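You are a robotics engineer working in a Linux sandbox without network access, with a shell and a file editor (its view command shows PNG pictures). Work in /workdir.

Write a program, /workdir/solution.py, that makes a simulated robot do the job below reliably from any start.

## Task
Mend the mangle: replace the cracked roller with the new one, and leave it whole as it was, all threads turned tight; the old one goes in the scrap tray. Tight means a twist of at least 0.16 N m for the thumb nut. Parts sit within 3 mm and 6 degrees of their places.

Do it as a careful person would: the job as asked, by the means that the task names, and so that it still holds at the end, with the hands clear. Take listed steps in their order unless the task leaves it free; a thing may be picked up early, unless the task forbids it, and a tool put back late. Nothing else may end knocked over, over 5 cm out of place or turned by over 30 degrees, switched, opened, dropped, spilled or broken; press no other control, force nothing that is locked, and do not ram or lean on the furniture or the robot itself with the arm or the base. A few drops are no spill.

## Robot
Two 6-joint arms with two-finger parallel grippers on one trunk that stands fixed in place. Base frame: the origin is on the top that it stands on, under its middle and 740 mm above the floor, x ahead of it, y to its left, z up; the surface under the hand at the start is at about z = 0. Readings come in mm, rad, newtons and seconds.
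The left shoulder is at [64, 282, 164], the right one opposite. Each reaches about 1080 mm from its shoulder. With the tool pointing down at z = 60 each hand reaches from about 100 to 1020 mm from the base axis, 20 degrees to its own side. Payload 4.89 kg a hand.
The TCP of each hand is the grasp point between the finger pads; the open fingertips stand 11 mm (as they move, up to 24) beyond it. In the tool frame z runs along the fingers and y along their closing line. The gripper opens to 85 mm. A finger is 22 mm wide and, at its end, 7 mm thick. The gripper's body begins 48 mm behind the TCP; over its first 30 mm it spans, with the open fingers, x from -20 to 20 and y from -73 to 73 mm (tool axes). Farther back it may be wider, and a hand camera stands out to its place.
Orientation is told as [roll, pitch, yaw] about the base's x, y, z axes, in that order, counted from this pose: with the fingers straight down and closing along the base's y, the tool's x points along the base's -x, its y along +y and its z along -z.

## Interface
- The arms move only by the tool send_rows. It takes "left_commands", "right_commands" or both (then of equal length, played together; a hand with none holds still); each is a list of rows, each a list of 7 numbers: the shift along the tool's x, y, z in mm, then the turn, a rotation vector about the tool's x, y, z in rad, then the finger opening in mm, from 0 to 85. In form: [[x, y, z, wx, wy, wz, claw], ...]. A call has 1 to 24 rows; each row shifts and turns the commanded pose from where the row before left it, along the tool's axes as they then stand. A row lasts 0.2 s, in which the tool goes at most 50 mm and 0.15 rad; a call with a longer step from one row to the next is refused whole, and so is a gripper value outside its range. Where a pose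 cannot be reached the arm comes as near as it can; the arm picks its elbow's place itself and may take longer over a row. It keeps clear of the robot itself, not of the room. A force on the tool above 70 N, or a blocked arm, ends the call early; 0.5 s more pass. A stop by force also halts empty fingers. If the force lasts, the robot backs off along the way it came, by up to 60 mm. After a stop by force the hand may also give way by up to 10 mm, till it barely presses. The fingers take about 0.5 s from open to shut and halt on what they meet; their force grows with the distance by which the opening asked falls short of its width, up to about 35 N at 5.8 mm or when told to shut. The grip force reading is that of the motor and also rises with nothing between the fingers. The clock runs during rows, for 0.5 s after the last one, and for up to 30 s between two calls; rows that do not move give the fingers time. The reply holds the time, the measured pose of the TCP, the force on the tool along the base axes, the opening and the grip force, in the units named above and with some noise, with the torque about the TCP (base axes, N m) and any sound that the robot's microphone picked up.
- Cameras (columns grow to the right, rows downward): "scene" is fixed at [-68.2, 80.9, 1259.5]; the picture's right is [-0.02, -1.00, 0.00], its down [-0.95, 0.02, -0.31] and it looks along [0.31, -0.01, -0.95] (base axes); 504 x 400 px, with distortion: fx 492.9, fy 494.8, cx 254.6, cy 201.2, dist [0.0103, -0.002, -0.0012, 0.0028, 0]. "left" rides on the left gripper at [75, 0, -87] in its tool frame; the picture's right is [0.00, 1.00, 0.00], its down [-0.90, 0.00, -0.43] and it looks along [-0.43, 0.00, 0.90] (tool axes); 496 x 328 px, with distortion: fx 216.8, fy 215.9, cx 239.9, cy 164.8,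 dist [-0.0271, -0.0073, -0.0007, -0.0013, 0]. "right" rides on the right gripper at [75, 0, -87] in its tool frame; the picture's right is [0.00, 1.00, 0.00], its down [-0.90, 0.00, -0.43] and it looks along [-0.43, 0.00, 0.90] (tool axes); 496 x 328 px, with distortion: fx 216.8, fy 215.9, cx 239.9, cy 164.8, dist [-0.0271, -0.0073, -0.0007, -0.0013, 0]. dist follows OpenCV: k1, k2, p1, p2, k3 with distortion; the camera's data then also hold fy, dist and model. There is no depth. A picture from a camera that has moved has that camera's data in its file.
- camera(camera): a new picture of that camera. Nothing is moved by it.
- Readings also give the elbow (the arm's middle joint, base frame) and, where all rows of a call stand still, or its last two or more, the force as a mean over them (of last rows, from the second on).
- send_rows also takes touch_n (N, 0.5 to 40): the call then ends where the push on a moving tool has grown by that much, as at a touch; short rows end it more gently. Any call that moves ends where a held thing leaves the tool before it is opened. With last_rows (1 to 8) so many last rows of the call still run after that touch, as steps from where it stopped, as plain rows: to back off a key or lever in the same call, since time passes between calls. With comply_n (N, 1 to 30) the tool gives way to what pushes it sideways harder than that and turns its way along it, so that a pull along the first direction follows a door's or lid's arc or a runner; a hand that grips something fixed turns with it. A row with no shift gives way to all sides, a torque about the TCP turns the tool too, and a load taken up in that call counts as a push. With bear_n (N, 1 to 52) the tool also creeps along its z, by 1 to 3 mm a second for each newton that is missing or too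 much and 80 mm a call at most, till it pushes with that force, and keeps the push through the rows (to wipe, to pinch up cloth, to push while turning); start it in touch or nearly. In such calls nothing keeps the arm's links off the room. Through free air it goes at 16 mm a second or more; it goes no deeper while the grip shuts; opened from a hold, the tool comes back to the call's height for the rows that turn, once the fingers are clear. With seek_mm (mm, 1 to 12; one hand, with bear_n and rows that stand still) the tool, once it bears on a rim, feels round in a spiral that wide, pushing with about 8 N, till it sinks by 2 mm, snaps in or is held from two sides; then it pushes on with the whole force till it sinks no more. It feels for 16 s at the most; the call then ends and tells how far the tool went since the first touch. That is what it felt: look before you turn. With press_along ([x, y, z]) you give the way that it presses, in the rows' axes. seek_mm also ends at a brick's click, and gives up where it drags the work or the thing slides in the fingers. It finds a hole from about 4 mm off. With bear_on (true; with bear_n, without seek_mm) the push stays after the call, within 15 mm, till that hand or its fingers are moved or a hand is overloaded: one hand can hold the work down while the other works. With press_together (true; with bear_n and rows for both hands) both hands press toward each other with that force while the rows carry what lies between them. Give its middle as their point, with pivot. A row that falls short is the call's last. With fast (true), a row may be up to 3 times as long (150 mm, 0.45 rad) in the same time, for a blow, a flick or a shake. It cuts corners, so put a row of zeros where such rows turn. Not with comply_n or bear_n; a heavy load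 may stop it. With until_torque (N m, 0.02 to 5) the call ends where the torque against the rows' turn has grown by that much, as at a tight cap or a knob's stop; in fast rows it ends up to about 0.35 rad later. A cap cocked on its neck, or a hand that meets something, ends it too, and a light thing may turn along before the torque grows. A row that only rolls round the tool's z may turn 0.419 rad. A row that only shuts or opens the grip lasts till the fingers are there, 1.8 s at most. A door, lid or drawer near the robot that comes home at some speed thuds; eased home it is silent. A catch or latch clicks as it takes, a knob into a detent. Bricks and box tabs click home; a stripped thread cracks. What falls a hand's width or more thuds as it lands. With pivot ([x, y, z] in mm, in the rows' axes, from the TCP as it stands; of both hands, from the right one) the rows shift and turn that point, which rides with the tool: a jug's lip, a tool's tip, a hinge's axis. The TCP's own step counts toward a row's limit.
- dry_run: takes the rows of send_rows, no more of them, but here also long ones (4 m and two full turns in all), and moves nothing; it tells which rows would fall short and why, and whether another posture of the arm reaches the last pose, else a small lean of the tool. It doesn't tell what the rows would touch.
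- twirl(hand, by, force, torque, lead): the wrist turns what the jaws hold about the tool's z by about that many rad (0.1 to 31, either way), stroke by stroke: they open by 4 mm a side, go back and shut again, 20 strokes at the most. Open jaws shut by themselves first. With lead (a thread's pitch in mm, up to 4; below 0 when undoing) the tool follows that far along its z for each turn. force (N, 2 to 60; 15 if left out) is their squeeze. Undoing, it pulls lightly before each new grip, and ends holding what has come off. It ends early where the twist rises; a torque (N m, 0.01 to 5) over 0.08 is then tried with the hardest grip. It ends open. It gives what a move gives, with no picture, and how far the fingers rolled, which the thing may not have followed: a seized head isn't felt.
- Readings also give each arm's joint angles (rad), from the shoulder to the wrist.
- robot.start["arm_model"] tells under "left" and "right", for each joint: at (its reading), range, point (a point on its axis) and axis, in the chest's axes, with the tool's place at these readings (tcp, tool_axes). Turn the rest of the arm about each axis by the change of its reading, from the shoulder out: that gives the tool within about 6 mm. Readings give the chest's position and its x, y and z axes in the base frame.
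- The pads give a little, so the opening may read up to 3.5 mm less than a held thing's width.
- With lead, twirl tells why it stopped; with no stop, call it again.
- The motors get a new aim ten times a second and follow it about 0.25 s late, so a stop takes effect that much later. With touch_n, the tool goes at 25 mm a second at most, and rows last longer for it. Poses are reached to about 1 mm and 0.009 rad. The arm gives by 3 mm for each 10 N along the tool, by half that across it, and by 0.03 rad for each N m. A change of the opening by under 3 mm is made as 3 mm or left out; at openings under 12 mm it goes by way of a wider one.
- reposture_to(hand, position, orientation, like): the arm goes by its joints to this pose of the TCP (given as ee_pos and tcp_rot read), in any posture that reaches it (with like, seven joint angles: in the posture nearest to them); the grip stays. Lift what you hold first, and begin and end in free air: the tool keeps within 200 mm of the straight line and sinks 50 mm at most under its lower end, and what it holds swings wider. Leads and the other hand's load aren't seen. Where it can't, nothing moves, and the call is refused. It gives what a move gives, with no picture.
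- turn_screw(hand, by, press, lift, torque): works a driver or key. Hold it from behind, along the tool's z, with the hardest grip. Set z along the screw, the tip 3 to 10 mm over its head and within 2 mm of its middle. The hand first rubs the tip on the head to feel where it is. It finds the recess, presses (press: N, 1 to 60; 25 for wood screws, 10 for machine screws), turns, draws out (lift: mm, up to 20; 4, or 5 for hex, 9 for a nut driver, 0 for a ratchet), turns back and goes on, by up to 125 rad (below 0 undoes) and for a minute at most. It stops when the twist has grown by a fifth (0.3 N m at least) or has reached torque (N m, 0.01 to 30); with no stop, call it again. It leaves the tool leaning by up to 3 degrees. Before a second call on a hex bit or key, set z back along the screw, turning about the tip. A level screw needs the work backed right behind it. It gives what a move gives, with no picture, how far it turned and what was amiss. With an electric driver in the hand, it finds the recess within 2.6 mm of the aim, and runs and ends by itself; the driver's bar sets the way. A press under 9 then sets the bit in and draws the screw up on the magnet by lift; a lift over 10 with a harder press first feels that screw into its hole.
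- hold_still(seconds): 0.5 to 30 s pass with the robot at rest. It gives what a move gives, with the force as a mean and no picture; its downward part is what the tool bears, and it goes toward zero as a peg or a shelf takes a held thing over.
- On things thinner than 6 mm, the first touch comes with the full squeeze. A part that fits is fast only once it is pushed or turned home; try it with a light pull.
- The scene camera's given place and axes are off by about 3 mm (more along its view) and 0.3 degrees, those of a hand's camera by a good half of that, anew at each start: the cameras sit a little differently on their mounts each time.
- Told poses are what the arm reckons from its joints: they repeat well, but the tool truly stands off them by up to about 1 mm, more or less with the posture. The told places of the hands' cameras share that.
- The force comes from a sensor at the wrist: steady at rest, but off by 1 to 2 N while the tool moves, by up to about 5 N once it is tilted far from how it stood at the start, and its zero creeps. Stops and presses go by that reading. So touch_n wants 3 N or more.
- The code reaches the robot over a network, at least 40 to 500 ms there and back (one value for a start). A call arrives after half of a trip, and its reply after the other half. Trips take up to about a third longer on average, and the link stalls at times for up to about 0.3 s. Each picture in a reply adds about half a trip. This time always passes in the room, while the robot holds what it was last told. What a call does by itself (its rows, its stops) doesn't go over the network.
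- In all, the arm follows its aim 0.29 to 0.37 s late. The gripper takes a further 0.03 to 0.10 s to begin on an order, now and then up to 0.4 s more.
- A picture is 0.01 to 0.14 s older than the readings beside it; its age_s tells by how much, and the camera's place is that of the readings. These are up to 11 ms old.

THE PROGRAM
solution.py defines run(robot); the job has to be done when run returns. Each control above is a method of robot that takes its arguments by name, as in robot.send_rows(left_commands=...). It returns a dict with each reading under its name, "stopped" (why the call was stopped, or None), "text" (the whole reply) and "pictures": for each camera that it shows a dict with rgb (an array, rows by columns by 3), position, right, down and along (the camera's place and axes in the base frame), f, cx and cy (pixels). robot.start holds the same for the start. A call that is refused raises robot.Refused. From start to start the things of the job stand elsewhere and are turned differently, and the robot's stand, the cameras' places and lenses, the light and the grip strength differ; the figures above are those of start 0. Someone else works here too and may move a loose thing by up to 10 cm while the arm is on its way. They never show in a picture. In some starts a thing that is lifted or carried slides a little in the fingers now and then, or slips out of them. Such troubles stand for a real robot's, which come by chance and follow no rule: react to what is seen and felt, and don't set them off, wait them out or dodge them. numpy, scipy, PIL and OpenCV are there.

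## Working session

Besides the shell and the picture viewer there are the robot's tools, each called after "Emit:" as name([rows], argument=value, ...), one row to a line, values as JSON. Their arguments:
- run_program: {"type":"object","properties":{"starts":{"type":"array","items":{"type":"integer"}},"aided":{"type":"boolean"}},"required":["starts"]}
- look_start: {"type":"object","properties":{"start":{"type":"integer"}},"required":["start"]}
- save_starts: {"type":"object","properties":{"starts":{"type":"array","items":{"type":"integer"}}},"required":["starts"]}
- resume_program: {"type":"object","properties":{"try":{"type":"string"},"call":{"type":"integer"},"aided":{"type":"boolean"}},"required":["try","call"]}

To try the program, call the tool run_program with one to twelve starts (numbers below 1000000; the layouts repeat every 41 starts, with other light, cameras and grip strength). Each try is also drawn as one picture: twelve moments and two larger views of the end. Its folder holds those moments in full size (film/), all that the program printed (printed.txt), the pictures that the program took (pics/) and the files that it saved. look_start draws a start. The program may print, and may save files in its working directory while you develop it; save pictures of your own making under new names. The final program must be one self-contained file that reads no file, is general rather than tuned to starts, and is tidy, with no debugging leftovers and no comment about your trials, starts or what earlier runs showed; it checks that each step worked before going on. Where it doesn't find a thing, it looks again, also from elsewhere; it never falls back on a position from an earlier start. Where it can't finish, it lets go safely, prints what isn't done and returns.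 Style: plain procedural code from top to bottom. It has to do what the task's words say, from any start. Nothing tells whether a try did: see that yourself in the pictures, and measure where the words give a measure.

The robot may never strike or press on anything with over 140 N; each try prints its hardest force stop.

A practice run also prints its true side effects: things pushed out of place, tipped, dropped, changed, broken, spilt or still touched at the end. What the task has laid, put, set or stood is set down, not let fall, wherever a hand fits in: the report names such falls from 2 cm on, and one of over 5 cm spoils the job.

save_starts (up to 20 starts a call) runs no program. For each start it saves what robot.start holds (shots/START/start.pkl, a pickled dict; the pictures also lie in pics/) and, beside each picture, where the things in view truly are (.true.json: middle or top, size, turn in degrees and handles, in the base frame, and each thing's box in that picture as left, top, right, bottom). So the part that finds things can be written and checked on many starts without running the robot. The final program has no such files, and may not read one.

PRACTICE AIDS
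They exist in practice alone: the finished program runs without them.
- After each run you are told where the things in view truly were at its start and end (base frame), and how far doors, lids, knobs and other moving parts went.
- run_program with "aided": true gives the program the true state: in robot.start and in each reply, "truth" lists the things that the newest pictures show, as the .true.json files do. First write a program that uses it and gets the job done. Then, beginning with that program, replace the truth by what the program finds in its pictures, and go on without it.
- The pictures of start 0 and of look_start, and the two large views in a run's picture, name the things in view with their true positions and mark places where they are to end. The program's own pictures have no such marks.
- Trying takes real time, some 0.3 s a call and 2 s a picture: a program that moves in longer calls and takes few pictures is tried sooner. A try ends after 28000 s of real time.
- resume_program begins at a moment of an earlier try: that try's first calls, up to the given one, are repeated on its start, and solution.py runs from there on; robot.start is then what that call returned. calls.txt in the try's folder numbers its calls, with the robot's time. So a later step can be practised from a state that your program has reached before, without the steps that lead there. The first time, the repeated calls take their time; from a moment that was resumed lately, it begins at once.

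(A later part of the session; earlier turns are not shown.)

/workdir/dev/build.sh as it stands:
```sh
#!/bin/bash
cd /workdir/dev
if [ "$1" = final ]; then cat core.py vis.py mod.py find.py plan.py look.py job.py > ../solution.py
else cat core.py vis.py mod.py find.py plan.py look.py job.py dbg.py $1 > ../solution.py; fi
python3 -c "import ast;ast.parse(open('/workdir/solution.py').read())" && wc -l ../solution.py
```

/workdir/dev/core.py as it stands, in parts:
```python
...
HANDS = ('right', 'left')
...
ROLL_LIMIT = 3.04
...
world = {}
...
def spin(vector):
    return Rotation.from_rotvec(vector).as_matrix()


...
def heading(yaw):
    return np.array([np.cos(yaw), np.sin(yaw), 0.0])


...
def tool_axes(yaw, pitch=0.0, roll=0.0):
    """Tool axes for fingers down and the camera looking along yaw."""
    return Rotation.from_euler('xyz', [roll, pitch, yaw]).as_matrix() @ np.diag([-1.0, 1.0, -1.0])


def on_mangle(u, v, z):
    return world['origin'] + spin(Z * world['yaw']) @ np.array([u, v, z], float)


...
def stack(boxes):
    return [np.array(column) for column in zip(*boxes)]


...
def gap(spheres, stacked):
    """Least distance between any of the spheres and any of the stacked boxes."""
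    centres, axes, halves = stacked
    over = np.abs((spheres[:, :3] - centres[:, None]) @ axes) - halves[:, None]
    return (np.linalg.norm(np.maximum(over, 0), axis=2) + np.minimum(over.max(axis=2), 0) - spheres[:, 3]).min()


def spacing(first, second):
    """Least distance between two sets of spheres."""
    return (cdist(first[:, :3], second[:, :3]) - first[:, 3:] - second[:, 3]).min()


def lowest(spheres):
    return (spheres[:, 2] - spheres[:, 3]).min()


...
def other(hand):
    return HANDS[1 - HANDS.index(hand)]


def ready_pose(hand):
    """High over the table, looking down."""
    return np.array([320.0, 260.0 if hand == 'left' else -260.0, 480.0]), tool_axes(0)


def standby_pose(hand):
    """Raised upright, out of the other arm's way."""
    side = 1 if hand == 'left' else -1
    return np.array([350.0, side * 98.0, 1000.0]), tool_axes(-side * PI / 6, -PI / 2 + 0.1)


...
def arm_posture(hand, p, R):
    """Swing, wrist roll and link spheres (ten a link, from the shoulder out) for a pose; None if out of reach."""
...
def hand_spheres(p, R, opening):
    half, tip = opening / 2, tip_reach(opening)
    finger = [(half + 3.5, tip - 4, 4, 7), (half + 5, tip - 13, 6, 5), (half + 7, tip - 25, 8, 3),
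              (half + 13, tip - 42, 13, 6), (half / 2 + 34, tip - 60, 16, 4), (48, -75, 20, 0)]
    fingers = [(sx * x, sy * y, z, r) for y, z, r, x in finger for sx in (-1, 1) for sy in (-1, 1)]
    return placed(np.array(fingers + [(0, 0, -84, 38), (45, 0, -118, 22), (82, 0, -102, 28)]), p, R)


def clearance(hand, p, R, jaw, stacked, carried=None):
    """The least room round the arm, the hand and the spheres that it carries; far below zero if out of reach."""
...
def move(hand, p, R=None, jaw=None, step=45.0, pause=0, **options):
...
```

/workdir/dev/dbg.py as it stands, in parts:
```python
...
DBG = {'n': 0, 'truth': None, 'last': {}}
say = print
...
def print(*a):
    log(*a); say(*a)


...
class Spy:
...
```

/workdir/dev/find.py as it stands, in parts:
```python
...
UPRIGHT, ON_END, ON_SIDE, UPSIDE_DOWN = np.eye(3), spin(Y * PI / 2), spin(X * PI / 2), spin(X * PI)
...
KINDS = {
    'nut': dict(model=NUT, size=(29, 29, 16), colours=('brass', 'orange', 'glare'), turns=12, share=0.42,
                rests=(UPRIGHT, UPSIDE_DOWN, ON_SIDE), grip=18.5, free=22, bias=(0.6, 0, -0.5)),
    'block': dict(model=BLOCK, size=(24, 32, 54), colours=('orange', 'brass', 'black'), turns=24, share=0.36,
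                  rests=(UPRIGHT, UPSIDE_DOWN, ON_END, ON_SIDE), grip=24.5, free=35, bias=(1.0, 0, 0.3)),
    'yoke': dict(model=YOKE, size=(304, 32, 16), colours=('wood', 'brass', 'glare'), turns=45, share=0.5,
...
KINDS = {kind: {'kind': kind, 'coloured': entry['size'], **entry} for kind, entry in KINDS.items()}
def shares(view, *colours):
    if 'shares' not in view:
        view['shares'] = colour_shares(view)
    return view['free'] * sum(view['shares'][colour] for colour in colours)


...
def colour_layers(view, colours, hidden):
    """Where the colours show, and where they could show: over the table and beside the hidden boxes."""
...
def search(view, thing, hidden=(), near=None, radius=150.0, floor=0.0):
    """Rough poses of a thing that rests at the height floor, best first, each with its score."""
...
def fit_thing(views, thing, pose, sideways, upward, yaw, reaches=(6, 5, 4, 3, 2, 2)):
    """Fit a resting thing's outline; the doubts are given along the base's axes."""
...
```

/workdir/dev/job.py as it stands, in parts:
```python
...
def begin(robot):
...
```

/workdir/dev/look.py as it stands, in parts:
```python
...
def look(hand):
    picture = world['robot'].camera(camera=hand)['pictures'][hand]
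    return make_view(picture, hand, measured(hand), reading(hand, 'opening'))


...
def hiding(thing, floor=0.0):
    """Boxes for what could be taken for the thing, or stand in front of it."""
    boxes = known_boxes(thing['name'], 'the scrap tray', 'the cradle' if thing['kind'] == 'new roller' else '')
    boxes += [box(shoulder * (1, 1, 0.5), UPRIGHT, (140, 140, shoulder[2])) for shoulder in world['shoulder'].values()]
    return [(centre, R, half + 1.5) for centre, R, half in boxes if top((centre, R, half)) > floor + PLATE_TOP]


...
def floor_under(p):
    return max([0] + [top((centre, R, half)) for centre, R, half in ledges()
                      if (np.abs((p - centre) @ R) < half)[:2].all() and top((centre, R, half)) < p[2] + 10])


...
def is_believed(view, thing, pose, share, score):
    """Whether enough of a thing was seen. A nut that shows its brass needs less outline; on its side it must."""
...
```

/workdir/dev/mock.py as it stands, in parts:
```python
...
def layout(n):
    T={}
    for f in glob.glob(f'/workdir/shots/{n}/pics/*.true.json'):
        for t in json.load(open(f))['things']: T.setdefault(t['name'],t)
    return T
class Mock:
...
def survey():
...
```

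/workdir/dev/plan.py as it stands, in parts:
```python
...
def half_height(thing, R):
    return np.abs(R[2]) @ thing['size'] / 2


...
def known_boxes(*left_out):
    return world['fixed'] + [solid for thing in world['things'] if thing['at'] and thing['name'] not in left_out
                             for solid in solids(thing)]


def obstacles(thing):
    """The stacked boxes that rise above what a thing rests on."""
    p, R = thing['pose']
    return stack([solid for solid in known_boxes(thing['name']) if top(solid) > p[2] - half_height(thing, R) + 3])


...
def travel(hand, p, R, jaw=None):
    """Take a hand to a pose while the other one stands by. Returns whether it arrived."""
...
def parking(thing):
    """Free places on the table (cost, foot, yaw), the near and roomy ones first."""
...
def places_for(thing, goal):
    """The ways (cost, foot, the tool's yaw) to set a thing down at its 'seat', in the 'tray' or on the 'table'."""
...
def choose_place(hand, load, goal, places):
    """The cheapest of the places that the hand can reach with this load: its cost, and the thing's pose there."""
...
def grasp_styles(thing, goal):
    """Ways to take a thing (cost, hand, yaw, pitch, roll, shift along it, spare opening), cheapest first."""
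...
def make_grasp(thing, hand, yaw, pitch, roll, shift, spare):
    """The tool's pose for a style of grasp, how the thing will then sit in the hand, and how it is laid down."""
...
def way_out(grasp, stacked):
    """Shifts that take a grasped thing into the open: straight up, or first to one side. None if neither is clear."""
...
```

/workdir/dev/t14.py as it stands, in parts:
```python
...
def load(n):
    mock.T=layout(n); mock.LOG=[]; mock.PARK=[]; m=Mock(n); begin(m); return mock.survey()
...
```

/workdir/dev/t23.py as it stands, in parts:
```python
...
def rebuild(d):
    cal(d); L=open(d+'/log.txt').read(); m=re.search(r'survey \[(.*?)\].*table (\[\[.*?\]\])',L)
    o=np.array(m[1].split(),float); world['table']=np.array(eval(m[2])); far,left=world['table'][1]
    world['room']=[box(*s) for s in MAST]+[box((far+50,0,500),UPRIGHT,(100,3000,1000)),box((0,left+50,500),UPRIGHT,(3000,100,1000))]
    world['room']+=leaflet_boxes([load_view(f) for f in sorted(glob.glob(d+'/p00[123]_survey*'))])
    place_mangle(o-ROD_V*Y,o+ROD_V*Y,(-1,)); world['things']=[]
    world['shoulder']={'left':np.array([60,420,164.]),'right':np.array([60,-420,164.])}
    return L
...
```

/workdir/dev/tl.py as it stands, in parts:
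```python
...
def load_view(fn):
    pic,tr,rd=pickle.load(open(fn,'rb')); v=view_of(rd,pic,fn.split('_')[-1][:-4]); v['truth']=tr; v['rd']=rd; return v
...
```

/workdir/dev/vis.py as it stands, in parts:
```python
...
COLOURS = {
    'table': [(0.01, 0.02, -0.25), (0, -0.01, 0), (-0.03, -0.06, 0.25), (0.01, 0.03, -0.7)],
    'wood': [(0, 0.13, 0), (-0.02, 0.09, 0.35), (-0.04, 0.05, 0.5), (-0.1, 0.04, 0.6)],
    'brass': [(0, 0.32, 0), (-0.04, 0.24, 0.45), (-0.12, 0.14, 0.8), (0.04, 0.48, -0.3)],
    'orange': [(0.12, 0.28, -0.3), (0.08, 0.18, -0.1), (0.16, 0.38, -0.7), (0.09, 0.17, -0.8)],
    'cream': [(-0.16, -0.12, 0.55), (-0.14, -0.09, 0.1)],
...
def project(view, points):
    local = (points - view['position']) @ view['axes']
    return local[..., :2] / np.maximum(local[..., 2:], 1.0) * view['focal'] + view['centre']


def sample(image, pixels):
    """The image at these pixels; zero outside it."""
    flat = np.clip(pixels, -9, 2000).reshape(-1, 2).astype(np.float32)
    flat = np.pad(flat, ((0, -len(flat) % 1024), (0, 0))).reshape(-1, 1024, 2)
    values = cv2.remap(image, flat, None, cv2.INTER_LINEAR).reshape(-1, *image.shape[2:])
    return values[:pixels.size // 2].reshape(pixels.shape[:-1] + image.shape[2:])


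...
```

```bash
cd /workdir/dev && cat t20.py | head -60; echo ------; cat mock.py | head -90; echo -----; cat sab.py; for f in t3[0-9].py t4[0-9].py; do echo "$f: $(grep -c . $f) $(grep -o 'plan(' $f | wc -l)"; done | tr '\n' ';'
```

```text
import os,re; os.environ['SRC']='core vis mod find plan look'
exec(open('tl.py').read())
world['table']=np.array([[128,-1000],[800,1000.]])
def cal(d):
    world['mount']={h:NOM for h in HANDS}
    for f in sorted(glob.glob(d+'/p00[12]_survey*.pkl')):
        pic,tr,rd=pickle.load(open(f,'rb')); h=f.split('_')[-1][:-4]; calibrate(h,pic); world.setdefault('tint',{})[h]=table_tint(load_view(f))
if __name__=='__main__':
 th=KINDS['nut']
 for d in sorted(glob.glob('/workdir/runs/018*')):
    cal(d); L=open(d+'/log.txt').read().split('\n'); last=None
    for l in L:
        m=re.search(r'sight p(\d+) the \w+ nut',l)
        if m: last=int(m[1])
        m=re.search(r'take p(\d+) True \[',l)
        if m and last and int(m[1])==last+1:
            a,b=[load_view(glob.glob(f'{d}/p{k:03d}*.pkl')[0]) for k in (last,last+1)]
            t=tnear(b,'thumb nut'); c=np.array(t['centre'],float); out=[]
            if t['tilt']<45: H=[(c*(1,1,0)+8*Z,R) for R in (UPRIGHT,UPSIDE_DOWN)]
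            else:
                r=[x for x in search(b,th,(),c,30) if abs(x[1][1][2,2])<0.5][0][1]; H=[r,(r[0],spin(PI*Z)@r[1])]
            for vs in ([a],[b],[a,b]):
                fs=[fit_thing(vs,th,h,6,0,0.3) for h in H]
                if t['tilt']>45: fs.sort(key=lambda f:np.linalg.norm(f[0][0]-c))
                out.append(f"{fs[0][1]:.2f}/{fs[1][1]:.2f}"+(f"({np.linalg.norm(fs[0][0][0]-c):.1f},{np.linalg.norm(fs[1][0][0]-c):.1f})" if t['tilt']>45 else ''))
            print(d[-7:],last,t['tilt'],*out)
------
# offline planning test with a kinematic stand-in for the robot
import sys,os,json,glob,pickle,time
exec(''.join(open(f'/workdir/dev/{n}.py').read() for n in 'core vis mod find plan look job'.split()))
np.set_printoptions(suppress=True,linewidth=200,precision=0)
def layout(n):
    T={}
    for f in glob.glob(f'/workdir/shots/{n}/pics/*.true.json'):
        for t in json.load(open(f))['things']: T.setdefault(t['name'],t)
    return T
class Mock:
    class Refused(Exception): pass
    def __init__(s,n):
        s.start=pickle.load(open(f'/workdir/shots/{n}/start.pkl','rb')); world['reply']=s.start
        s.pose={h:measured(h) for h in HANDS}; s.jaw={h:85 for h in HANDS}; s.rows=0; s.width=30
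    def hold_still(s,seconds): pass
    def send_rows(s,**k):
        stopped=None
        for h in HANDS:
            rows=k.get(h+'_commands')
            if not rows: continue
            p,R=s.pose[h]
            for r in rows:
                assert np.linalg.norm(r[:3])<=50 and (np.linalg.norm(r[3:6])<=0.15 or (abs(r[3])+abs(r[4])<1e-9 and abs(r[5])<0.419)),r
                p,R=p+R@r[:3],R@spin(r[3:6]); s.rows+=1
            if k.get('touch_n') and world['load'] and p[2]<s.pose[h][0][2]-5: stopped='touch'; p=p+6*Z
            s.pose[h]=p,R; s.jaw[h]=rows[-1][6]
        out=dict(stopped=stopped,text='',t=s.rows*0.2)
        for h in HANDS:
            p,R=s.pose[h]; out[h+'_ee_pos']=p; out[h+'_tcp_rot']=Rotation.from_matrix(R@np.diag([-1.,1,-1])).as_euler('xyz')
            out[h+'_opening']=s.jaw[h] or s.width; out[h+'_wrist_force']=[0,0,0]
        return out
def tp(t): return np.array(t['centre'],float),spin(Z*np.radians(t['yaw']))
def survey():
    y=T['yoke bar']['centre']; o=np.array([round((y[0]+2)/50)*50-1.7,round(y[1]/50)*50,0.])
    world['table']=np.array([[-100,o[1]-795],[o[0]+452,o[1]+795]])
    far, left = world['table'][1]
    world['room'] += [box((far + 50, 0, 500), UPRIGHT, (100, 3000, 1000)), box((0, left + 50, 500), UPRIGHT, (3000, 100, 1000))]
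    if 'mangle leaflet' in T:
        c,R=tp(T['mangle leaflet']); R=R@spin(Z*PI/2); foot=c*(1,1,0)-R@(96,0,0); width=430
        world['room']+=[box(foot+R@(70,0,131),R@spin(Y*0.46),(8,width,296)),box(foot+R@(162,0,133),R,(64,width,266)),box(foot+R@(115,0,40),R,(150,width,80))]
    rods=[o+(0,s*ROD_V,0) for s in(-1,1)]; place_mangle(*rods,(-1,))
    rooms={hand:min(clearance(hand,on_mangle(0,v,260),tool_axes(0),46,stack(world['room'])) for v in(-ROD_V,0,ROD_V)) for hand in HANDS}
    world['main']=max(HANDS,key=lambda h:min(rooms[h],25)-(h=='left'))
    LOG.append(f"o {o[:2]} {world['main']} {rooms['right']:.0f}/{rooms['left']:.0f}")
    across, along = spin(Z * world['yaw']), spin(Z * (world['yaw'] + PI / 2))
    for side, word, rod in zip((-1, 1), ('right', 'left'), rods):
        add_thing('nut', f'the {word} nut', (np.r_[rod[:2], LOOSE_NUT_Z], across))
        add_thing('block', f'the {word} block', (on_mangle(0, side * BLOCK_V, BLOCK_Z), along * (side, side, 1)))
    add_thing('yoke', 'the yoke', (on_mangle(0, 0, YOKE_Z), along))
    old = add_thing('old roller', 'the cracked roller', (on_mangle(0, 0, ROLLER_Z), along))
    world['tray'], new = add_thing('tray', 'the scrap tray'), add_thing('new roller', 'the new roller')
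    world['tray'].update(pose=(o+(20,-345,15),UPRIGHT),at='table'); new.update(pose=tp(T['new roller']),at='table',seat=old['seat'])
    cr=add_thing('cradle','the cradle'); cr.update(pose=tp(T['roller cradle']) if 'roller cradle' in T else (o+(10,330,13),UPRIGHT),at='table')
    return {t['name']:t for t in world['things']}
def look(h): return {'x':1}
def find(t):
    t['at']=None; assert look_down_on(np.r_[t['pose'][0][:2],10],bearing(t['pose'][1][:,0])),'no viewpoint'; t['at']='table'; t['views']=[]
def find_tray(): assert look_down_on(world['tray']['pose'][0],bearing(world['tray']['pose'][1][:,1]),300),'no tray view'
def fit_thing(v,t,pose,*a): return pose,1
def check_hold(h): pass
def unscrew(n): go_to_nut(n,NUT_Z); move(world['main'],world['aim'][world['main']][0]+30*Z)
def tighten(n): unscrew(n); return 0
def print(*a):
    if 'Stopped' in a[0] or 'could not' in a[0]: LOG.append('!!!! '+a[0][:100])
_plan,_route,_release=plan,route,release
def plan(t,goal,failed):
    t0=time.time(); g=_plan(t,goal,failed); dt=time.time()-t0
    if g:
        world['robot'].width=g['width']-0.7
        e=Rotation.from_matrix(g['R']@np.diag([-1.,1,-1])).as_euler('xyz',degrees=True)
        if t['kind']=='new roller' or failed or abs(e[:2]).max()>1 or dt>2 or VERB: LOG.append(f"[{t['name'][4:]}>{goal} {g['hand'][0]} e{e} off{g['offset']} j{g['jaw']:.0f} way{g['way'][-1]} {dt:.1f}s]")
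    else: LOG.append(f"[{t['name'][4:]}>{goal} none {dt:.1f}s]")
    return g
def route(h,s,g,jaw):
    p=g[0]; t0=time.time(); r=_route(h,s,g,jaw); dt=time.time()-t0
    if r is None or len(r)>2 or dt>2: LOG.append(f"(route {h[0]} {world['aim'][h][0]}>{p} {r and len(r)} {dt:.1f}s)")
    return r
def release(h,at):
    t=world['load']['thing']; _release(h,at)
    if at=='table': PARK.append(f"{t['kind'][0]}{t['pose'][0][:2]-world['origin'][:2]}{'|' if abs(t['pose'][1][0,0])>0.7 else '-'}")
VERB=os.environ.get('V')
import builtins
if __name__=='__main__':
  for n in map(int,sys.argv[1:]):
    T=layout(n); LOG=[]; PARK=[]; m=Mock(n); t0=time.time(); run(m)
    builtins.print(n,*LOG,'park',*PARK,f'rows {m.rows} {time.time()-t0:.0f}s',flush=True)
-----


# ======== practice harness: opens the fingers on purpose, to rehearse the recovery
SAB = {'rng': None, 'armed': False, 'first': True}
_send0, _bring0, _take0 = send, bring, take


def bring(thing, goal):
    if SAB['rng'] is None:
        SAB['rng'] = np.random.default_rng(int(world['robot'].start['pictures']['scene']['rgb'].sum()) + SALT)
    SAB['first'] = True
    return _bring0(thing, goal)


def take(grasp):
    SAB['armed'] = False
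    r = _take0(grasp)
    if r:
        SAB['armed'] = SAB['first'] and SAB['rng'].random() < FOCUS[grasp['thing']['kind'].split()[-1]]
        SAB['first'], SAB['at'] = False, SAB['rng'].uniform(2, REACH)
    return r


def send(hand, rows, **o):
    load = world['load']
    if load and SAB['armed'] and not o:
        p, R = world['aim'][hand]; seat = load['thing']['seat'][0]; leaving = load['goal'] != 'seat'
        for n, row in enumerate(rows):
            p, R = p + R @ row[:3], R @ spin(row[3:6])
            if not leaving and apart(p, seat) < SAB['at']:
                SAB['armed'] = False
                rows = [list(r) for r in rows[:n + 1]] + still_rows(0, 1) + still_rows(min(85, reading(hand, 'opening') + 12), 3)
                world['load'] = None
                _send0(hand, rows); world['load'] = load
                return _send0(hand, still_rows(0, 4))
    return _send0(hand, rows, **o)


SALT, REACH, FOCUS = 0, 8, dict(nut=0.5, block=0.5, yoke=1, roller=1)
t30.py: 13 0;t31.py: 19 0;t32.py: 7 0;t33.py: 18 0;t34.py: 10 0;t35.py: 10 0;t36.py: 12 0;t37.py: 11 0;t38.py: 22 0;t39.py: 7 0;t40.py: 8 0;t41.py: 9 0;t42.py: 8 0;t43.py: 23 0;t44.py: 9 0;t45.py: 15 0;t46.py: 15 1;t47.py: 24 1;t48.py: 20 0;
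```

```bash
cd /workdir/dev && cat tl.py; echo ----; cat t46.py; echo ----; cat t47.py; echo ----; cat t48.py; echo; cat t41.py; tail -n +1 t26.py | head -30; grep -n "def overlay" -A14 t*.py | head -50
```

```text
# test helpers
import sys,glob,pickle,os,time
src=''.join(open(f'/workdir/dev/{n}.py').read() for n in os.environ.get('SRC','core vis mod').split())
exec(src)
np.set_printoptions(suppress=True,linewidth=200,precision=2)
def nominal_from(s,h):
    world['reply']=s; p,R=measured(h); pic=s['pictures'][h]
    return R.T@(pic['position']-p), R.T@np.column_stack([pic['right'],pic['down'],pic['along']])
NOM=(np.array([75,0,-87.]),Rotation.from_euler('xyz',[-25.49,0,90],degrees=True).as_matrix())
def view_of(rd,pic,h):
    world['reply']=rd; v=make_view(pic,h,measured(h),reading(h,'opening')); v['tool']=measured(h); return v
def load_view(fn):
    pic,tr,rd=pickle.load(open(fn,'rb')); v=view_of(rd,pic,fn.split('_')[-1][:-4]); v['truth']=tr; v['rd']=rd; return v
def setup(n):
    s=pickle.load(open(f'/workdir/shots/{n}/start.pkl','rb'))
    world['mount']={h:NOM for h in ('left','right')}
    return s
def overlay(view,model,pose,k=4,box=None,gam=0.7,col=(0,255,0),im=None):
    if im is None: im=cv2.resize((255*(view['rgb'][:,:,::-1].clip(0,255)/255.)**gam).astype(np.uint8),None,fx=k,fy=k,interpolation=cv2.INTER_CUBIC)
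    p,R=pose; e=seen_edges(model,(view['position']-p)@R); u=project(view,p+e[:,:3]@R.T); fr=sample(view['free'],u)>0.9
    for q,f in zip(u,fr): cv2.circle(im,tuple(((q+0.5)*k-0.5).round().astype(int).clip(-9999,9999).tolist()),1,col if f else (0,0,255),-1)
    if box:
        c=project(view,p); x,y=(c*k).astype(int); im=cv2.copyMakeBorder(im,box,box,box,box,0)
        x=int(np.clip(x,0,im.shape[1]-2*box)); y=int(np.clip(y,0,im.shape[0]-2*box)); im=im[y:y+2*box,x:x+2*box]
    return im
def montage(ims,n,out='/workdir/dev/v.png'):
    ims=list(ims)
    while len(ims)%n: ims.append(ims[0]*0)
    cv2.imwrite(out,np.vstack([np.hstack(ims[i:i+n]) for i in range(0,len(ims),n)]))
def label(im,t):
    im=np.ascontiguousarray(im); cv2.putText(im,t,(4,14),0,0.45,(0,255,255),1); return im
def setup_cal(n):
    s=setup(n%41)
    for h in ('left','right'): calibrate(h,s['pictures'][h])
    return s
def tpose(t): return np.array(t['centre'],float),spin(Z*np.radians(t['yaw']))
def tnear(v,name,p=None):
    p=v['tool'][0] if p is None else p
    c=[t for t in v['truth'] if t['name']==name]; return min(c,key=lambda t:np.linalg.norm(np.array(t['centre'])-p)) if c else None
----
import sys; __name__='x'
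exec(open('mock.py').read()); import builtins; print=builtins.print
n=int(sys.argv[1]); T=layout(n); LOG=[]; PARK=[]; m=Mock(n); begin(m); things=survey(); name=sys.argv[2]; th=things[name]; rest=globals()[sys.argv[3]]; yaw=float(sys.argv[4])
gone={'nut':0,'block':3}[name.split()[-1]]
for k in ['the right nut','the left nut','the yoke'][:gone]:
    t=things[k]; c,foot,y=parking(t)[0]; t.update(at='table',pose=(foot+t['size'][2]/2*Z,spin(Z*y)))
pl=places_for(th,'table')[:40]; places_for=lambda t,g:pl
vs=list(range(-250,211,20)); print(name,sys.argv[3:],'v from',vs[0])
for u in range(-90,91,15):
    row=''
    for v in vs:
        R=spin(Z*yaw)@rest; p=on_mangle(u,v,15); p[2]=floor_under(p)+half_height(th,R); th.update(at='table',pose=(p,R))
        if gap(placed(filling(th),p,R),stack(known_boxes(name)))<-1: row+='#'; continue
        g=_plan(th,'table',[]); row+='X' if not g else '.' if g['R'][2,2]<-0.99 else 'o'
    print(f'{u:4d}',row,flush=True)
----
import sys; __name__='x'
exec(open('mock.py').read()); import builtins; print=builtins.print
n=int(sys.argv[1]); T=layout(n); LOG=[]; PARK=[]; m=Mock(n); begin(m); things=survey(); name=sys.argv[2]; th=things[name]; rest=globals()[sys.argv[3]]; yaw=float(sys.argv[4])
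gone={'nut':0,'block':3}[name.split()[-1]]
for k in ['the right nut','the left nut','the yoke'][:gone]:
    t=things[k]; c,foot,y=parking(t)[0]; t.update(at='table',pose=(foot+t['size'][2]/2*Z,spin(Z*y)))
pl=places_for(th,'table')[:40]; places_for=lambda t,g:pl
worst=0; old=open(sys.argv[5]).read().split('\n')[1:]
vs=list(range(-250,211,20)); print(name,sys.argv[3:],'v from',vs[0])
for u in range(-90,91,15):
    row=''
    for v in vs:
        R=spin(Z*yaw)@rest; p=on_mangle(u,v,15); p[2]=floor_under(p)+half_height(th,R); th.update(at='table',pose=(p,R))
        if gap(placed(filling(th),p,R),stack(known_boxes(name)))<-1: row+='#'; continue
        if abs(u)>45 or old[(u+90)//15][5+vs.index(v)]!='X': row+=' '; continue
        c='X'
        for k in '123':
            t0=time.time(); push=plan_push(th); worst=max(worst,time.time()-t0)
            if not push: break
            d=push[2][2]-push[2][1]; p=th['pose'][0]+d*(1-5/np.linalg.norm(d)); p[2]=floor_under(p)+half_height(th,R); th['pose']=(p,R)
            if _plan(th,'table',[]): c=k; break
        row+=c
    print(f'{u:4d}',row,flush=True)
print('worst',worst)
----
import sys; __name__='x'
exec(open('mock.py').read()); import builtins; print=builtins.print
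n=0; T=layout(n); LOG=[]; PARK=[]; m=Mock(n); begin(m); things=survey(); th=things['the right nut']
funnel=np.array([(0, 0, 10, 25), (0, 0, 50, 45), (0, 0, 90, 70)])
for u,v in ((0,-130),(-30,-130),(-15,-170),(0,-190),(-30,-170),(0,0),(15,0),(-30,70),(0,130)):
    R=UPRIGHT; p=on_mangle(u,v,15); p[2]=floor_under(p)+8; th.update(at='table',pose=(p,R)); centre=p
    print(u,v,'funnel',round(gap(placed(funnel,p,UPRIGHT),obstacles(th))),[(round(np.degrees(y)),l) for y,l in shoves(th)][:6],len(shoves(th)))
    body, stacked = placed(filling(th), centre, R), stack(known_boxes(th['name'])); res=[]
    for yaw in np.arange(8)*PI/4:
        best=(-1,)
        for pitch, turn, roll in itertools.product((-0.4, -0.7, -1.0, -1.2), np.arange(-5, 6,1) * PI / 8, (0, 1, -1)):
            tool = tool_axes(yaw + turn, pitch) @ spin(roll * PI / 2 * Z)
            tips = hand_spheres(ORIGIN, tool, 0)[:4]
            start = (centre - tips[:, :3].mean(axis=0)) * (1, 1, 0) + (lowest(body) + 4 - lowest(tips)) * Z
            while spacing(hand_spheres(start, tool, 0), body) < 5: start -= 3 * heading(yaw)
            L=-5
            while L<100 and gap(hand_spheres(start+(L+5)*heading(yaw),tool,0),stacked)>1 and lowest(hand_spheres(start,tool,0))>0.5: L+=5
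            if L-5>best[0]: best=(L-5,pitch,round(np.degrees(turn)),roll)
        res.append(best)
    print('    ',res)

exec(open('t23.py').read().split("if __name__=='__main__':\n  last")[0])
PAL=np.array([(90,120,160),(130,220,240),(0,150,170),(0,110,255),(220,240,240),(255,255,255),(128,128,128),(0,0,0),(0,140,0),(0,0,220)],np.uint8)
def classes(v):
    shares(v,'table'); return PAL[np.stack(list(v['shares'].values())).argmax(axis=0)]
if __name__=='__main__':
  d=sys.argv[1]; cal(d); ims=[]
  for k in sys.argv[2:]:
    v=load_view(glob.glob(f'{d}/p{int(k):03d}_*')[0]); ims+=[cv2.resize(a,None,fx=1.5,fy=1.5,interpolation=0) for a in (v['rgb'][:,:,::-1].clip(0,255).astype(np.uint8),classes(v))]
  montage(ims,2)
import sys; __name__='x'
exec(open('mock.py').read())
import builtins
def case(n,name,p,yaw,rest=UPRIGHT,slope=0):
    global T,LOG,PARK
    T=layout(n); LOG=[]; PARK=[]; m=Mock(n); begin(m); things=survey(); th=things[name]
    gone={'nut':0,'yoke':2,'block':3,'roller':5}[name.split()[-1]]
    for k in ['the right nut','the left nut','the yoke','the right block','the left block'][:gone]:
        t=things[k]; c,foot,y=parking(t)[0]; t.update(at='table',pose=(foot+t['size'][2]/2*Z,spin(Z*y)))
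    if name=='the new roller': things['the cracked roller'].update(at='tray',pose=(world['tray']['pose'][0]+10*Z,UPRIGHT))
    th.update(at='table',pose=(np.array(p,float),spin(Z*np.radians(yaw))@spin(Y*slope)@rest)); t0=time.time(); g=_plan(th,'table',[])
    builtins.print(n,name,p,yaw,g and (g['hand'],g['p'],Rotation.from_matrix(g['R']@np.diag([-1.,1,-1])).as_euler('xyz',degrees=True),g['offset'],g['way'][-1]),f'{time.time()-t0:.0f}s',flush=True)
    return th
if len(sys.argv)==1:
    case(3,'the new roller',(125.5,-57.6,21),131); th=case(6,'the new roller',(73.7,42.4,21),84); case(8,'the new roller',(716,14,21),98)
    case(6,'the new roller',(67,-38,21),100);case(10,'the cracked roller',(30,-188,21),40); case(0,'the cracked roller',(136,181,21),40)
tl.py:18:def overlay(view,model,pose,k=4,box=None,gam=0.7,col=(0,255,0),im=None):
tl.py-19-    if im is None: im=cv2.resize((255*(view['rgb'][:,:,::-1].clip(0,255)/255.)**gam).astype(np.uint8),None,fx=k,fy=k,interpolation=cv2.INTER_CUBIC)
tl.py-20-    p,R=pose; e=seen_edges(model,(view['position']-p)@R); u=project(view,p+e[:,:3]@R.T); fr=sample(view['free'],u)>0.9
tl.py-21-    for q,f in zip(u,fr): cv2.circle(im,tuple(((q+0.5)*k-0.5).round().astype(int).clip(-9999,9999).tolist()),1,col if f else (0,0,255),-1)
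tl.py-22-    if box:
tl.py-23-        c=project(view,p); x,y=(c*k).astype(int); im=cv2.copyMakeBorder(im,box,box,box,box,0)
tl.py-24-        x=int(np.clip(x,0,im.shape[1]-2*box)); y=int(np.clip(y,0,im.shape[0]-2*box)); im=im[y:y+2*box,x:x+2*box]
tl.py-25-    return im
tl.py-26-def montage(ims,n,out='/workdir/dev/v.png'):
tl.py-27-    ims=list(ims)
tl.py-28-    while len(ims)%n: ims.append(ims[0]*0)
tl.py-29-    cv2.imwrite(out,np.vstack([np.hstack(ims[i:i+n]) for i in range(0,len(ims),n)]))
tl.py-30-def label(im,t):
tl.py-31-    im=np.ascontiguousarray(im); cv2.putText(im,t,(4,14),0,0.45,(0,255,255),1); return im
tl.py-32-def setup_cal(n):
```

```bash
cd /workdir/runs && python3 - <<'E'
import pickle,glob
from PIL import Image, ImageDraw
import numpy as np
it=[('029_start500011',k) for k in (11,12,13)]+[('029_start500000',k) for k in (48,51,52)]+[('029_start500002',k) for k in (8,9,10)]
im=Image.new('RGB',(3*496,3*328))
for i,(d,k) in enumerate(it):
    f=glob.glob(f'{d}/p{k:03d}_*')[0]; pic=pickle.load(open(f,'rb'))[0]
    p=Image.fromarray(np.uint8(pic['rgb'])); ImageDraw.Draw(p).text((4,4),f[9:],fill=(255,255,0)); im.paste(p,((i%3)*496,(i//3)*328))
im.save('/workdir/dev/v.png')
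E
```

```text
(no output)
```

View /workdir/dev/v.png

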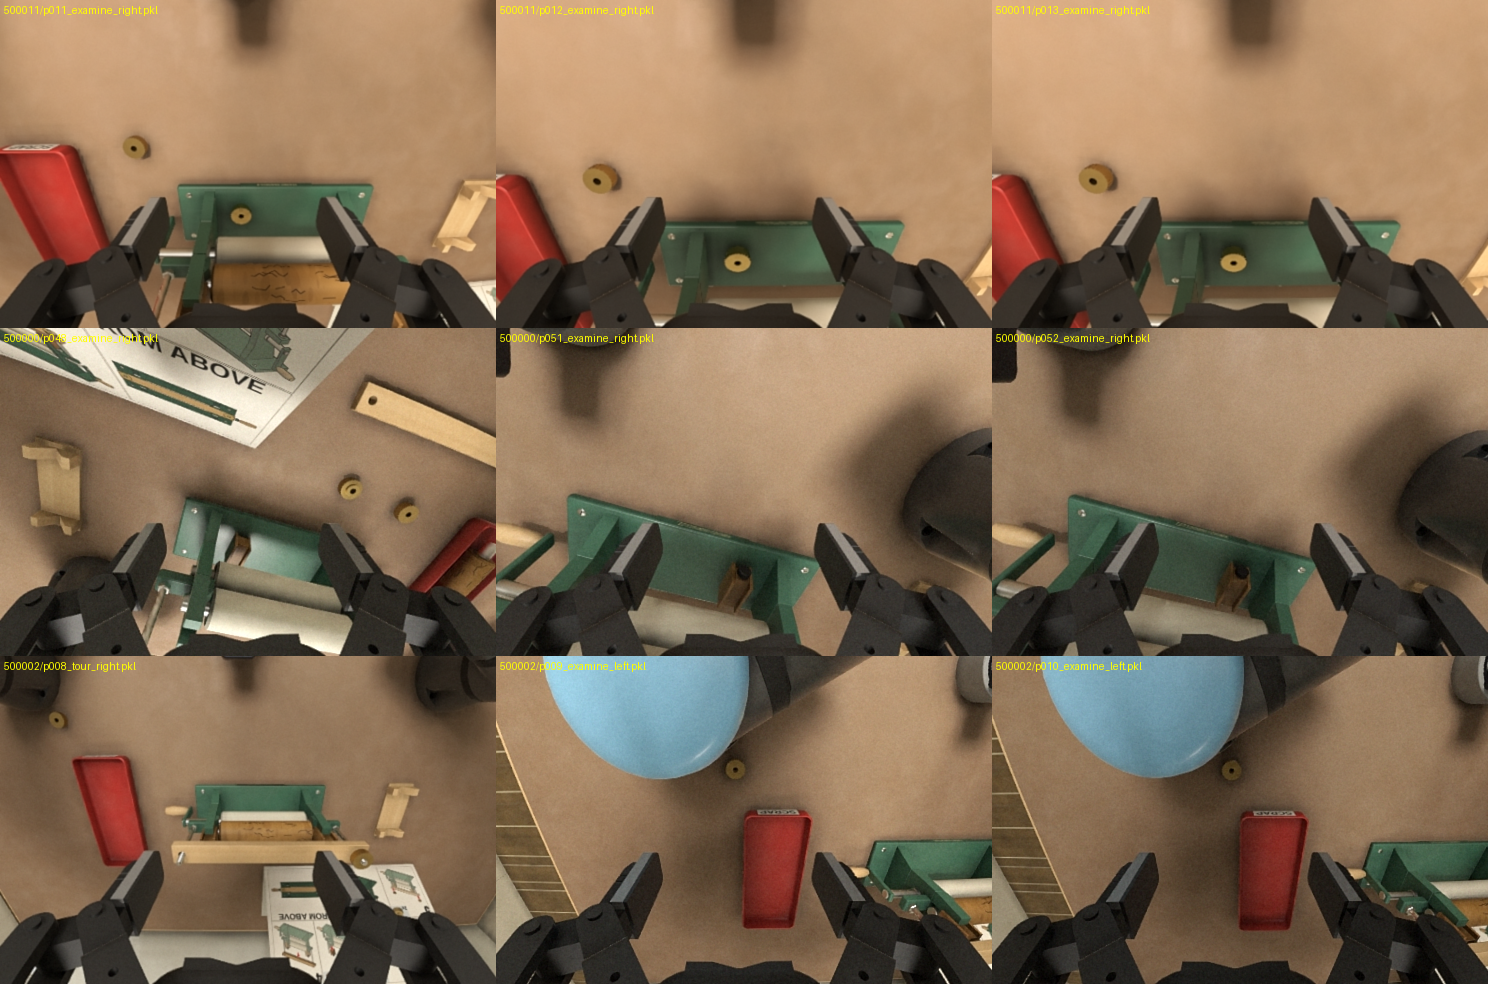

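```bash
cd /workdir/dev && cat > t49.py <<'E'
exec(open('t23.py').read().split("if __name__=='__main__':\n  last")[0])
d='/workdir/runs/029_start500002'; L=rebuild(d)
s=pickle.load(open(f'/workdir/shots/{500002%41}/start.pkl','rb'))
world['shoulder']={h:np.add(s['chest position'],s['arm_model'][h]['point'][0]) for h in HANDS}; print(world['shoulder'],world['table'])
th=dict(KINDS['nut'],name='n')
for k in (9,10):
    v=load_view(glob.glob(f'{d}/p{k:03d}_*')[0]); near=np.array([153,-367,10.])
    for hid in (hiding(th),()):
        r=search(v,th,hid,near,150)
        for score,rough in r[:3]:
            pose,share=fit_thing([v],th,rough,6,0,0.3); print(k,len(hid),round(score,2),rough[0],pose[0],round(share,2),is_believed(v,th,pose,share,score))
    u=project(v,np.array([155,-367,10.])); print({c:round(float(sample(shares(v,c),u)),2) for c in COLOURS}, sample(colour_layers(v,th['colours'],hiding(th)),u))
E
python3 t49.py; (timeout 500 python3 t46.py $((500011%41)) 'the left nut' UPRIGHT 0 > /tmp/a.txt &  timeout 500 python3 t46.py $((500000%41)) 'the left block' ON_SIDE 1.5 > /tmp/b.txt; wait); cat /tmp/a.txt /tmp/b.txt
```

```text
{'right': array([  60. , -420.1,  164. ]), 'left': array([ 60. , 419.9, 164. ])} [[ 131.54 -742.08]
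 [ 795.86  846.35]]
9 21 0.39 [ 289.39 -349.33   14.5 ] [ 289.53 -344.46   14.5 ] 0.46 False
9 21 0.36 [ 280.19 -349.33   14.5 ] [ 279.68 -344.49   14.5 ] 0.47 False
9 0 0.98 [ 153.7  -369.27    8.  ] [ 154.14 -367.46    8.  ] 0.73 True
9 0 0.98 [ 153.7  -369.27    8.  ] [ 154.79 -367.5     8.  ] 0.47 True
9 0 0.98 [ 154.02 -369.43    8.  ] [ 154.13 -367.42    8.  ] 0.73 True
{'table': 0.0, 'wood': 0.0, 'brass': 0.0, 'orange': 1.0, 'cream': 0.0, 'glare': 0.0, 'grey': 0.0, 'black': 0.0, 'green': 0.0, 'red': 0.0} [0. 0.]
10 21 0.44 [ 302.53 -361.33   14.5 ] [ 302.26 -361.31   14.5 ] 0.18 False
10 21 0.31 [ 290.13 -356.27   14.5 ] [ 287.87 -356.04   14.5 ] 0.08 False
10 21 0.31 [ 298.06 -366.37    8.  ] [ 295.88 -367.29    8.  ] 0.17 False
10 0 0.99 [ 154.06 -368.9     8.  ] [ 154.51 -367.93    8.  ] 0.7 True
10 0 0.99 [ 153.89 -369.04    8.  ] [ 154.51 -367.96    8.  ] 0.7 True
10 0 0.99 [ 153.89 -369.04    8.  ] [ 155.16 -367.99    8.  ] 0.45 True
{'table': 0.0, 'wood': 0.0, 'brass': 0.0, 'orange': 1.0, 'cream': 0.0, 'glare': 0.0, 'grey': 0.0, 'black': 0.0, 'green': 0.0, 'red': 0.0} [0. 0.]
the left nut ['UPRIGHT', '0'] v from -250
 -90 .......oo........oo....o
 -75 o....ooooooooooooooooo..
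 -60 o..oo################oo.
 -45 o.ooo#o##oooooooo##o#oo.
 -30 o.ooX#X##XooooooX##o#ooo
 -15 oXXXX#X##XXXXXXXX##o#ooo
   0 .XXXX#X##XXXXXXXX##o#ooo
  15 ooXXX#X##XooooooX##o#ooo
  30 ooooX#X##XooooooX##o#ooo
  45 o.ooo#o##oooooooo##o#oo.
  60 o..oo################oo.
  75 o...oooooooooooooooooo..
  90 ....oooooooooooooooooo..
the left block ['ON_SIDE', '1.5'] v from -250
 -90 XXXXXXXXXXXXXXXXXXXXXXXX
 -75 XXXXX###############XXXX
 -60 XXXXX################XXX
 -45 XXXXX#X##XXXXXXXX##X#XXX
 -30 X#####X##XXXXXXXX##X#XXX
 -15 X#####X##XXXXXXXX##X#XXX
   0 X#####X##XXXXXXXX##X#XXX
  15 X#####X##XXXXXXXX##X#XXX
  30 X#####X##XXXXXXXX##X####
  45 XXXXX#X##XXXXXXX########
  60 XXXXX###################
  75 XXXXX###################
  90 XXXXXXXXXXXXXX##########
```

```bash
cd /workdir/dev && cat > t50.py <<'E'
import sys; __name__='x'
exec(open('mock.py').read()); import builtins; print=builtins.print
def scene(n,name):
    global T,LOG,PARK
    T=layout(n); LOG=[]; PARK=[]; m=Mock(n); begin(m); things=survey(); th=things[name]
    gone={'nut':0,'block':3}[name.split()[-1]]
    for k in ['the right nut','the left nut','the yoke'][:gone]:
        t=things[k]; c,foot,y=parking(t)[0]; t.update(at='table',pose=(foot+t['size'][2]/2*Z,spin(Z*y)))
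    return th
def lay(th,u,v,rest,yaw):
    R=spin(Z*yaw)@rest; p=on_mangle(u,v,15); p[2]=floor_under(p)+half_height(th,R); th.update(at='table',pose=(p,R))
def terms(hand,p,R,jaw,stacked):
    po=arm_posture(hand,p,R)
    if po is None: return dict(reach=-100)
    arm,tool=po[2],hand_spheres(p,R,jaw); body=np.vstack([arm[:20],world['feet']])
    return dict(roll=7+100*(ROLL_LIMIT-abs(po[1])),tips=gap(tool[:12],stacked),links=gap(tool[12:24],stacked),body=gap(tool[24:25],stacked),cam=gap(tool[25:],stacked),tlow=lowest(tool)+2,arm=gap(arm,stacked)-6,alow=lowest(arm)-10,self=spacing(np.vstack([arm[40:],tool]),body)-22,oth=spacing(np.vstack([arm,tool]),world['resting'][other(hand)])-15)
def why(th,k=8):
    stacked,places=obstacles(th),places_for(th,'table'); out=[]
    for cost,hand,*style in grasp_styles(th,'table'):
        g=make_grasp(th,hand,*style)
        r=min((v,n,b) for b in (0,20,45,110) for n,v in terms(hand,g['p']-b*g['R'][:,2],g['R'],g['jaw'],stacked).items())
        out.append((r,hand,style,g))
    out.sort(key=lambda o:-o[0][0])
    for r,hand,style,g in out[:k]:
        w=r[0]>2 and way_out(g,stacked)
        print(f'{r[0]:.1f}',r[1:],hand,np.round(np.degrees(style[:3])),style[4],g['offset'],w and w[-1],bool(w and choose_place(hand,g,'table',places)))
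if sys.argv[0]=='t50.py':
    th=scene(500011%41,'the left nut'); print(world['origin'])
    for u,v in ((-13,-53),(0,0),(-15,0)): lay(th,u,v,UPRIGHT,0); print(u,v); why(th,6)
    th=scene(500000%41,'the left block'); print(world['origin'])
    for u,v in ((-6,54),(-90,0),(90,-100)): lay(th,u,v,ON_SIDE,np.radians(-96)); print(u,v,th['pose'][1][:,2]); why(th,6)
    th=scene(500002%41,'the right nut'); lay(th,155-348,-367-50,UPRIGHT,0); why(th)
E
python3 t50.py
```

```text
[348.  50.   0.]
-13 -53
1.6 ('links', 0) right [150.  66.   0.] 10 [-6.  0. 19.] False False
1.3 ('links', 0) right [150.  66.   0.] 16 [-6.  0. 19.] False False
-0.5 ('links', 0) right [  0. -45. -14.] 16 [ 8.  0. 24.] False False
-0.5 ('links', 0) left [  0. -45. -14.] 16 [ 8.  0. 24.] False False
-0.8 ('links', 0) right [  0. -45. -14.] 10 [ 8.  0. 24.] False False
-0.8 ('links', 0) left [  0. -45. -14.] 10 [ 8.  0. 24.] False False
0 0
8.4 ('links', 0) right [ 0. 66.  0.] 16 [-6.  0. 19.] None False
8.4 ('links', 0) left [ 0. 66.  0.] 16 [-6.  0. 19.] None False
8.4 ('links', 0) right [ 0. 66.  0.] 10 [-6.  0. 19.] None False
8.4 ('links', 0) left [ 0. 66.  0.] 10 [-6.  0. 19.] None False
-1.9 ('links', 0) right [  0.  66. -14.] 10 [-11.   0.  21.] False False
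-1.9 ('links', 0) right [ 0. 66. 14.] 10 [-11.   0.  21.] False False
-15 0
4.9 ('links', 0) right [  0. -45.   0.] 16 [ 4.  0. 20.] None False
4.9 ('links', 0) left [  0. -45.   0.] 16 [ 4.  0. 20.] None False
4.8 ('links', 0) right [  0. -45.   0.] 10 [ 4.  0. 20.] None False
4.8 ('links', 0) left [  0. -45.   0.] 10 [ 4.  0. 20.] None False
2.0 ('links', 0) right [ 0. 66.  0.] 16 [-6.  0. 19.] False False
2.0 ('links', 0) left [ 0. 66.  0.] 16 [-6.  0. 19.] False False
[248. 150.   0.]
-6 54 [-1.  0.  0.]
-8.3 ('links', 0) right [354.  66.  14.] 10 [-3.  0. 18.] False False
-8.4 ('links', 0) right [354.  66.  14.] 16 [-3.  0. 18.] False False
-12.9 ('links', 0) right [354.  45.  14.] 10 [-2.  0. 18.] False False
-12.9 ('links', 0) right [174. -45. -14.] 10 [ 2.  0. 18.] False False
-12.9 ('links', 0) left [354.  45.  14.] 10 [-2.  0. 18.] False False
-12.9 ('links', 0) left [174. -45. -14.] 10 [ 2.  0. 18.] False False
-90 0 [-1.  0.  0.]
12.2 ('tlow', 0) left [354.   0.   0.] 16 [ 0.  0. 16.] [ 0.  0. 45.] True
11.4 ('tlow', 0) left [354.   0.   0.] 10 [ 0.  0. 16.] [ 0.  0. 45.] True
9.9 ('tlow', 0) right [354. -20.   0.] 16 [ 0.  0. 16.] [ 0.  0. 45.] True
9.2 ('tlow', 0) right [354. -20.   0.] 10 [ 0.  0. 16.] [ 0.  0. 45.] True
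6.5 ('tlow', 0) right [354.   0. -14.] 10 [ 0.  0. 16.] [ 0.  0. 45.] True
6.5 ('tlow', 0) right [354.   0.  14.] 10 [ 0.  0. 16.] [ 0.  0. 45.] True
90 -100 [-1.  0.  0.]
11.0 ('arm', 0) left [174.   0.   0.] 16 [ 0.  0. 16.] [ 0.  0. 45.] True
11.0 ('arm', 0) left [174.   0.   0.] 10 [ 0.  0. 16.] [ 0.  0. 45.] True
9.9 ('tlow', 0) right [174. -20.   0.] 16 [ 0.  0. 16.] [ 0.  0. 45.] True
9.9 ('tlow', 0) left [174. -20.   0.] 16 [ 0.  0. 16.] [ 0.  0. 45.] True
9.2 ('tlow', 0) right [174. -20.   0.] 10 [ 0.  0. 16.] [ 0.  0. 45.] True
9.2 ('tlow', 0) left [174. -20.   0.] 10 [ 0.  0. 16.] [ 0.  0. 45.] True
3.7 ('self', 0) right [210. -45.   0.] 16 [ 4.  0. 20.] None False
3.7 ('self', 0) right [30. 45.  0.] 16 [-4.  0. 20.] None False
3.3 ('self', 0) right [30. 45. 14.] 16 [-8.  0. 24.] None False
3.3 ('self', 0) right [210. -45. -14.] 16 [ 8.  0. 24.] None False
2.8 ('self', 0) left [210. -20. -14.] 16 [ 3.  0. 24.] None False
2.6 ('self', 0) right [30. 45. 14.] 10 [-8.  0. 24.] None False
2.6 ('self', 0) right [210. -45. -14.] 10 [ 8.  0. 24.] None False
2.3 ('self', 0) right [30. 45.  0.] 10 [-4.  0. 20.] None False
```

```bash
cd /workdir/dev && cat > probe2.py <<'E'


def run(robot):
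    robot = Spy(robot)
    begin(robot)
    for hand in sorted(HANDS, key=lambda hand: abs(world['aim'][hand][0][1])):
        move(hand, *ready_pose(hand), 85)
    for hand in HANDS:
        move(hand, *standby_pose(hand))
    survey()
    stacked = stack(known_boxes())
    for az, target in [(0, (0, -150, 50)), (0, (0, 0, 50)), (0, (0, 100, 50)), (-90, (0, -130, 60)), (-60, (0, -130, 60)), (-35, (0, -130, 60)), (90, (0, 110, 60)), (60, (0, 110, 60)), (-130, (0, -130, 60)), (130, (0, 110, 60)), (160, (0, -60, 40))]:
        done = False
        for pitch, dist, hand in itertools.product((1.3, 1.15, 1.0, 0.8, 0.6), (130, 170), HANDS):
            R = tool_axes(np.radians(az), pitch)
            p = on_mangle(*target) + dist * heading(np.radians(az)) + (1.3 - pitch) * 60 * Z
            if clearance(hand, p, R, 85, stacked) > 15 and travel(hand, p, R, 85):
                look(hand); say(az, target, pitch, dist, hand, DBG['n']); done = True
                break
        if not done: say('no', az)
E
./build.sh probe2.py; python3 - <<'E'
import json,glob
for n in range(41):
    T={}
    for f in glob.glob(f'/workdir/shots/{n}/pics/*.true.json'):
        for t in json.load(open(f))['things']: T.setdefault(t['name'],t)
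    print(n,[T[k]['centre'][:2] for k in ('yoke bar','new roller','mangle leaflet') if k in T],end=' | ')
E
```

```text
1699 ../solution.py
0 [[297.0, 50.0], [227.0, 237.0], [524.0, 450.0]] | 1 [[348.0, -249.0], [398.0, 16.0], [629.0, 49.0]] | 2 [[347.0, 0.0], [443.0, 188.0]] | 3 [[297.0, 0.0], [238.0, 227.0], [529.0, 370.0]] | 4 [[247.0, 150.0], [331.0, 318.0], [550.0, 499.0]] | 5 [[247.0, 150.0], [326.0, 296.0], [508.0, 432.0]] | 6 [[347.0, 50.0], [313.0, 307.0], [633.0, 376.0]] | 7 [[347.0, 50.0], [447.0, 131.0], [619.0, 281.0]] | 8 [[297.0, 0.0], [371.0, 235.0]] | 9 [[297.0, 50.0], [209.0, 173.0]] | 10 [[298.0, -50.0], [355.0, 255.0]] | 11 [[347.0, 50.0], [284.0, 322.0]] | 12 [[347.0, -50.0], [370.0, 371.0]] | 13 [[348.0, 50.0], [283.0, 329.0], [572.0, 439.0]] | 14 [[297.0, -50.0], [232.0, 152.0], [540.0, 202.0]] | 15 [[297.0, 0.0], [204.0, 167.0]] | 16 [[348.0, 50.0], [512.0, 250.0]] | 17 [[297.0, 0.0], [277.0, 201.0], [553.0, 345.0]] | 18 [[348.0, -251.0], [293.0, 12.0]] | 19 [[347.0, 50.0], [387.0, 258.0], [659.0, 354.0]] | 20 [[297.0, 0.0], [202.0, 159.0]] | 21 [[347.0, 50.0], [323.0, 283.0], [647.0, 410.0]] | 22 [[347.0, 50.0], [271.0, 258.0]] | 23 [[347.0, 50.0], [344.0, 265.0]] | 24 [[347.0, 50.0], [422.0, 295.0], [653.0, 425.0]] | 25 [[298.0, 50.0], [331.0, 373.0], [583.0, 479.0]] | 26 [[348.0, 50.0], [352.0, 316.0], [651.0, 436.0]] | 27 [[348.0, 50.0], [442.0, 308.0], [664.0, 403.0]] | 28 [[347.0, 50.0], [274.0, 246.0], [595.0, 332.0]] | 29 [[297.0, -50.0], [335.0, 369.0]] | 30 [[347.0, -50.0], [552.0, 116.0], [674.0, 314.0]] | 31 [[247.0, 150.0], [479.0, 154.0]] | 32 [[197.0, 200.0], [341.0, 305.0], [481.0, 499.0]] | 33 [[247.0, 250.0], [312.0, 509.0], [556.0, 633.0]] | 34 [[298.0, 0.0], [249.0, 240.0], [553.0, 263.0]] | 35 [[297.0, -50.0], [305.0, 367.0],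 [572.0, 290.0]] | 36 [[297.0, 0.0], [273.0, 233.0]] | 37 [[248.0, 250.0], [389.0, 389.0], [524.0, 581.0]] | 38 [[349.0, -251.0], [345.0, 18.0], [639.0, 70.0]] | 39 [[297.0, 0.0], [245.0, 138.0], [560.0, 255.0]] | 40 [[347.0, 50.0], [341.0, 259.0], [619.0, 424.0]] | 
```

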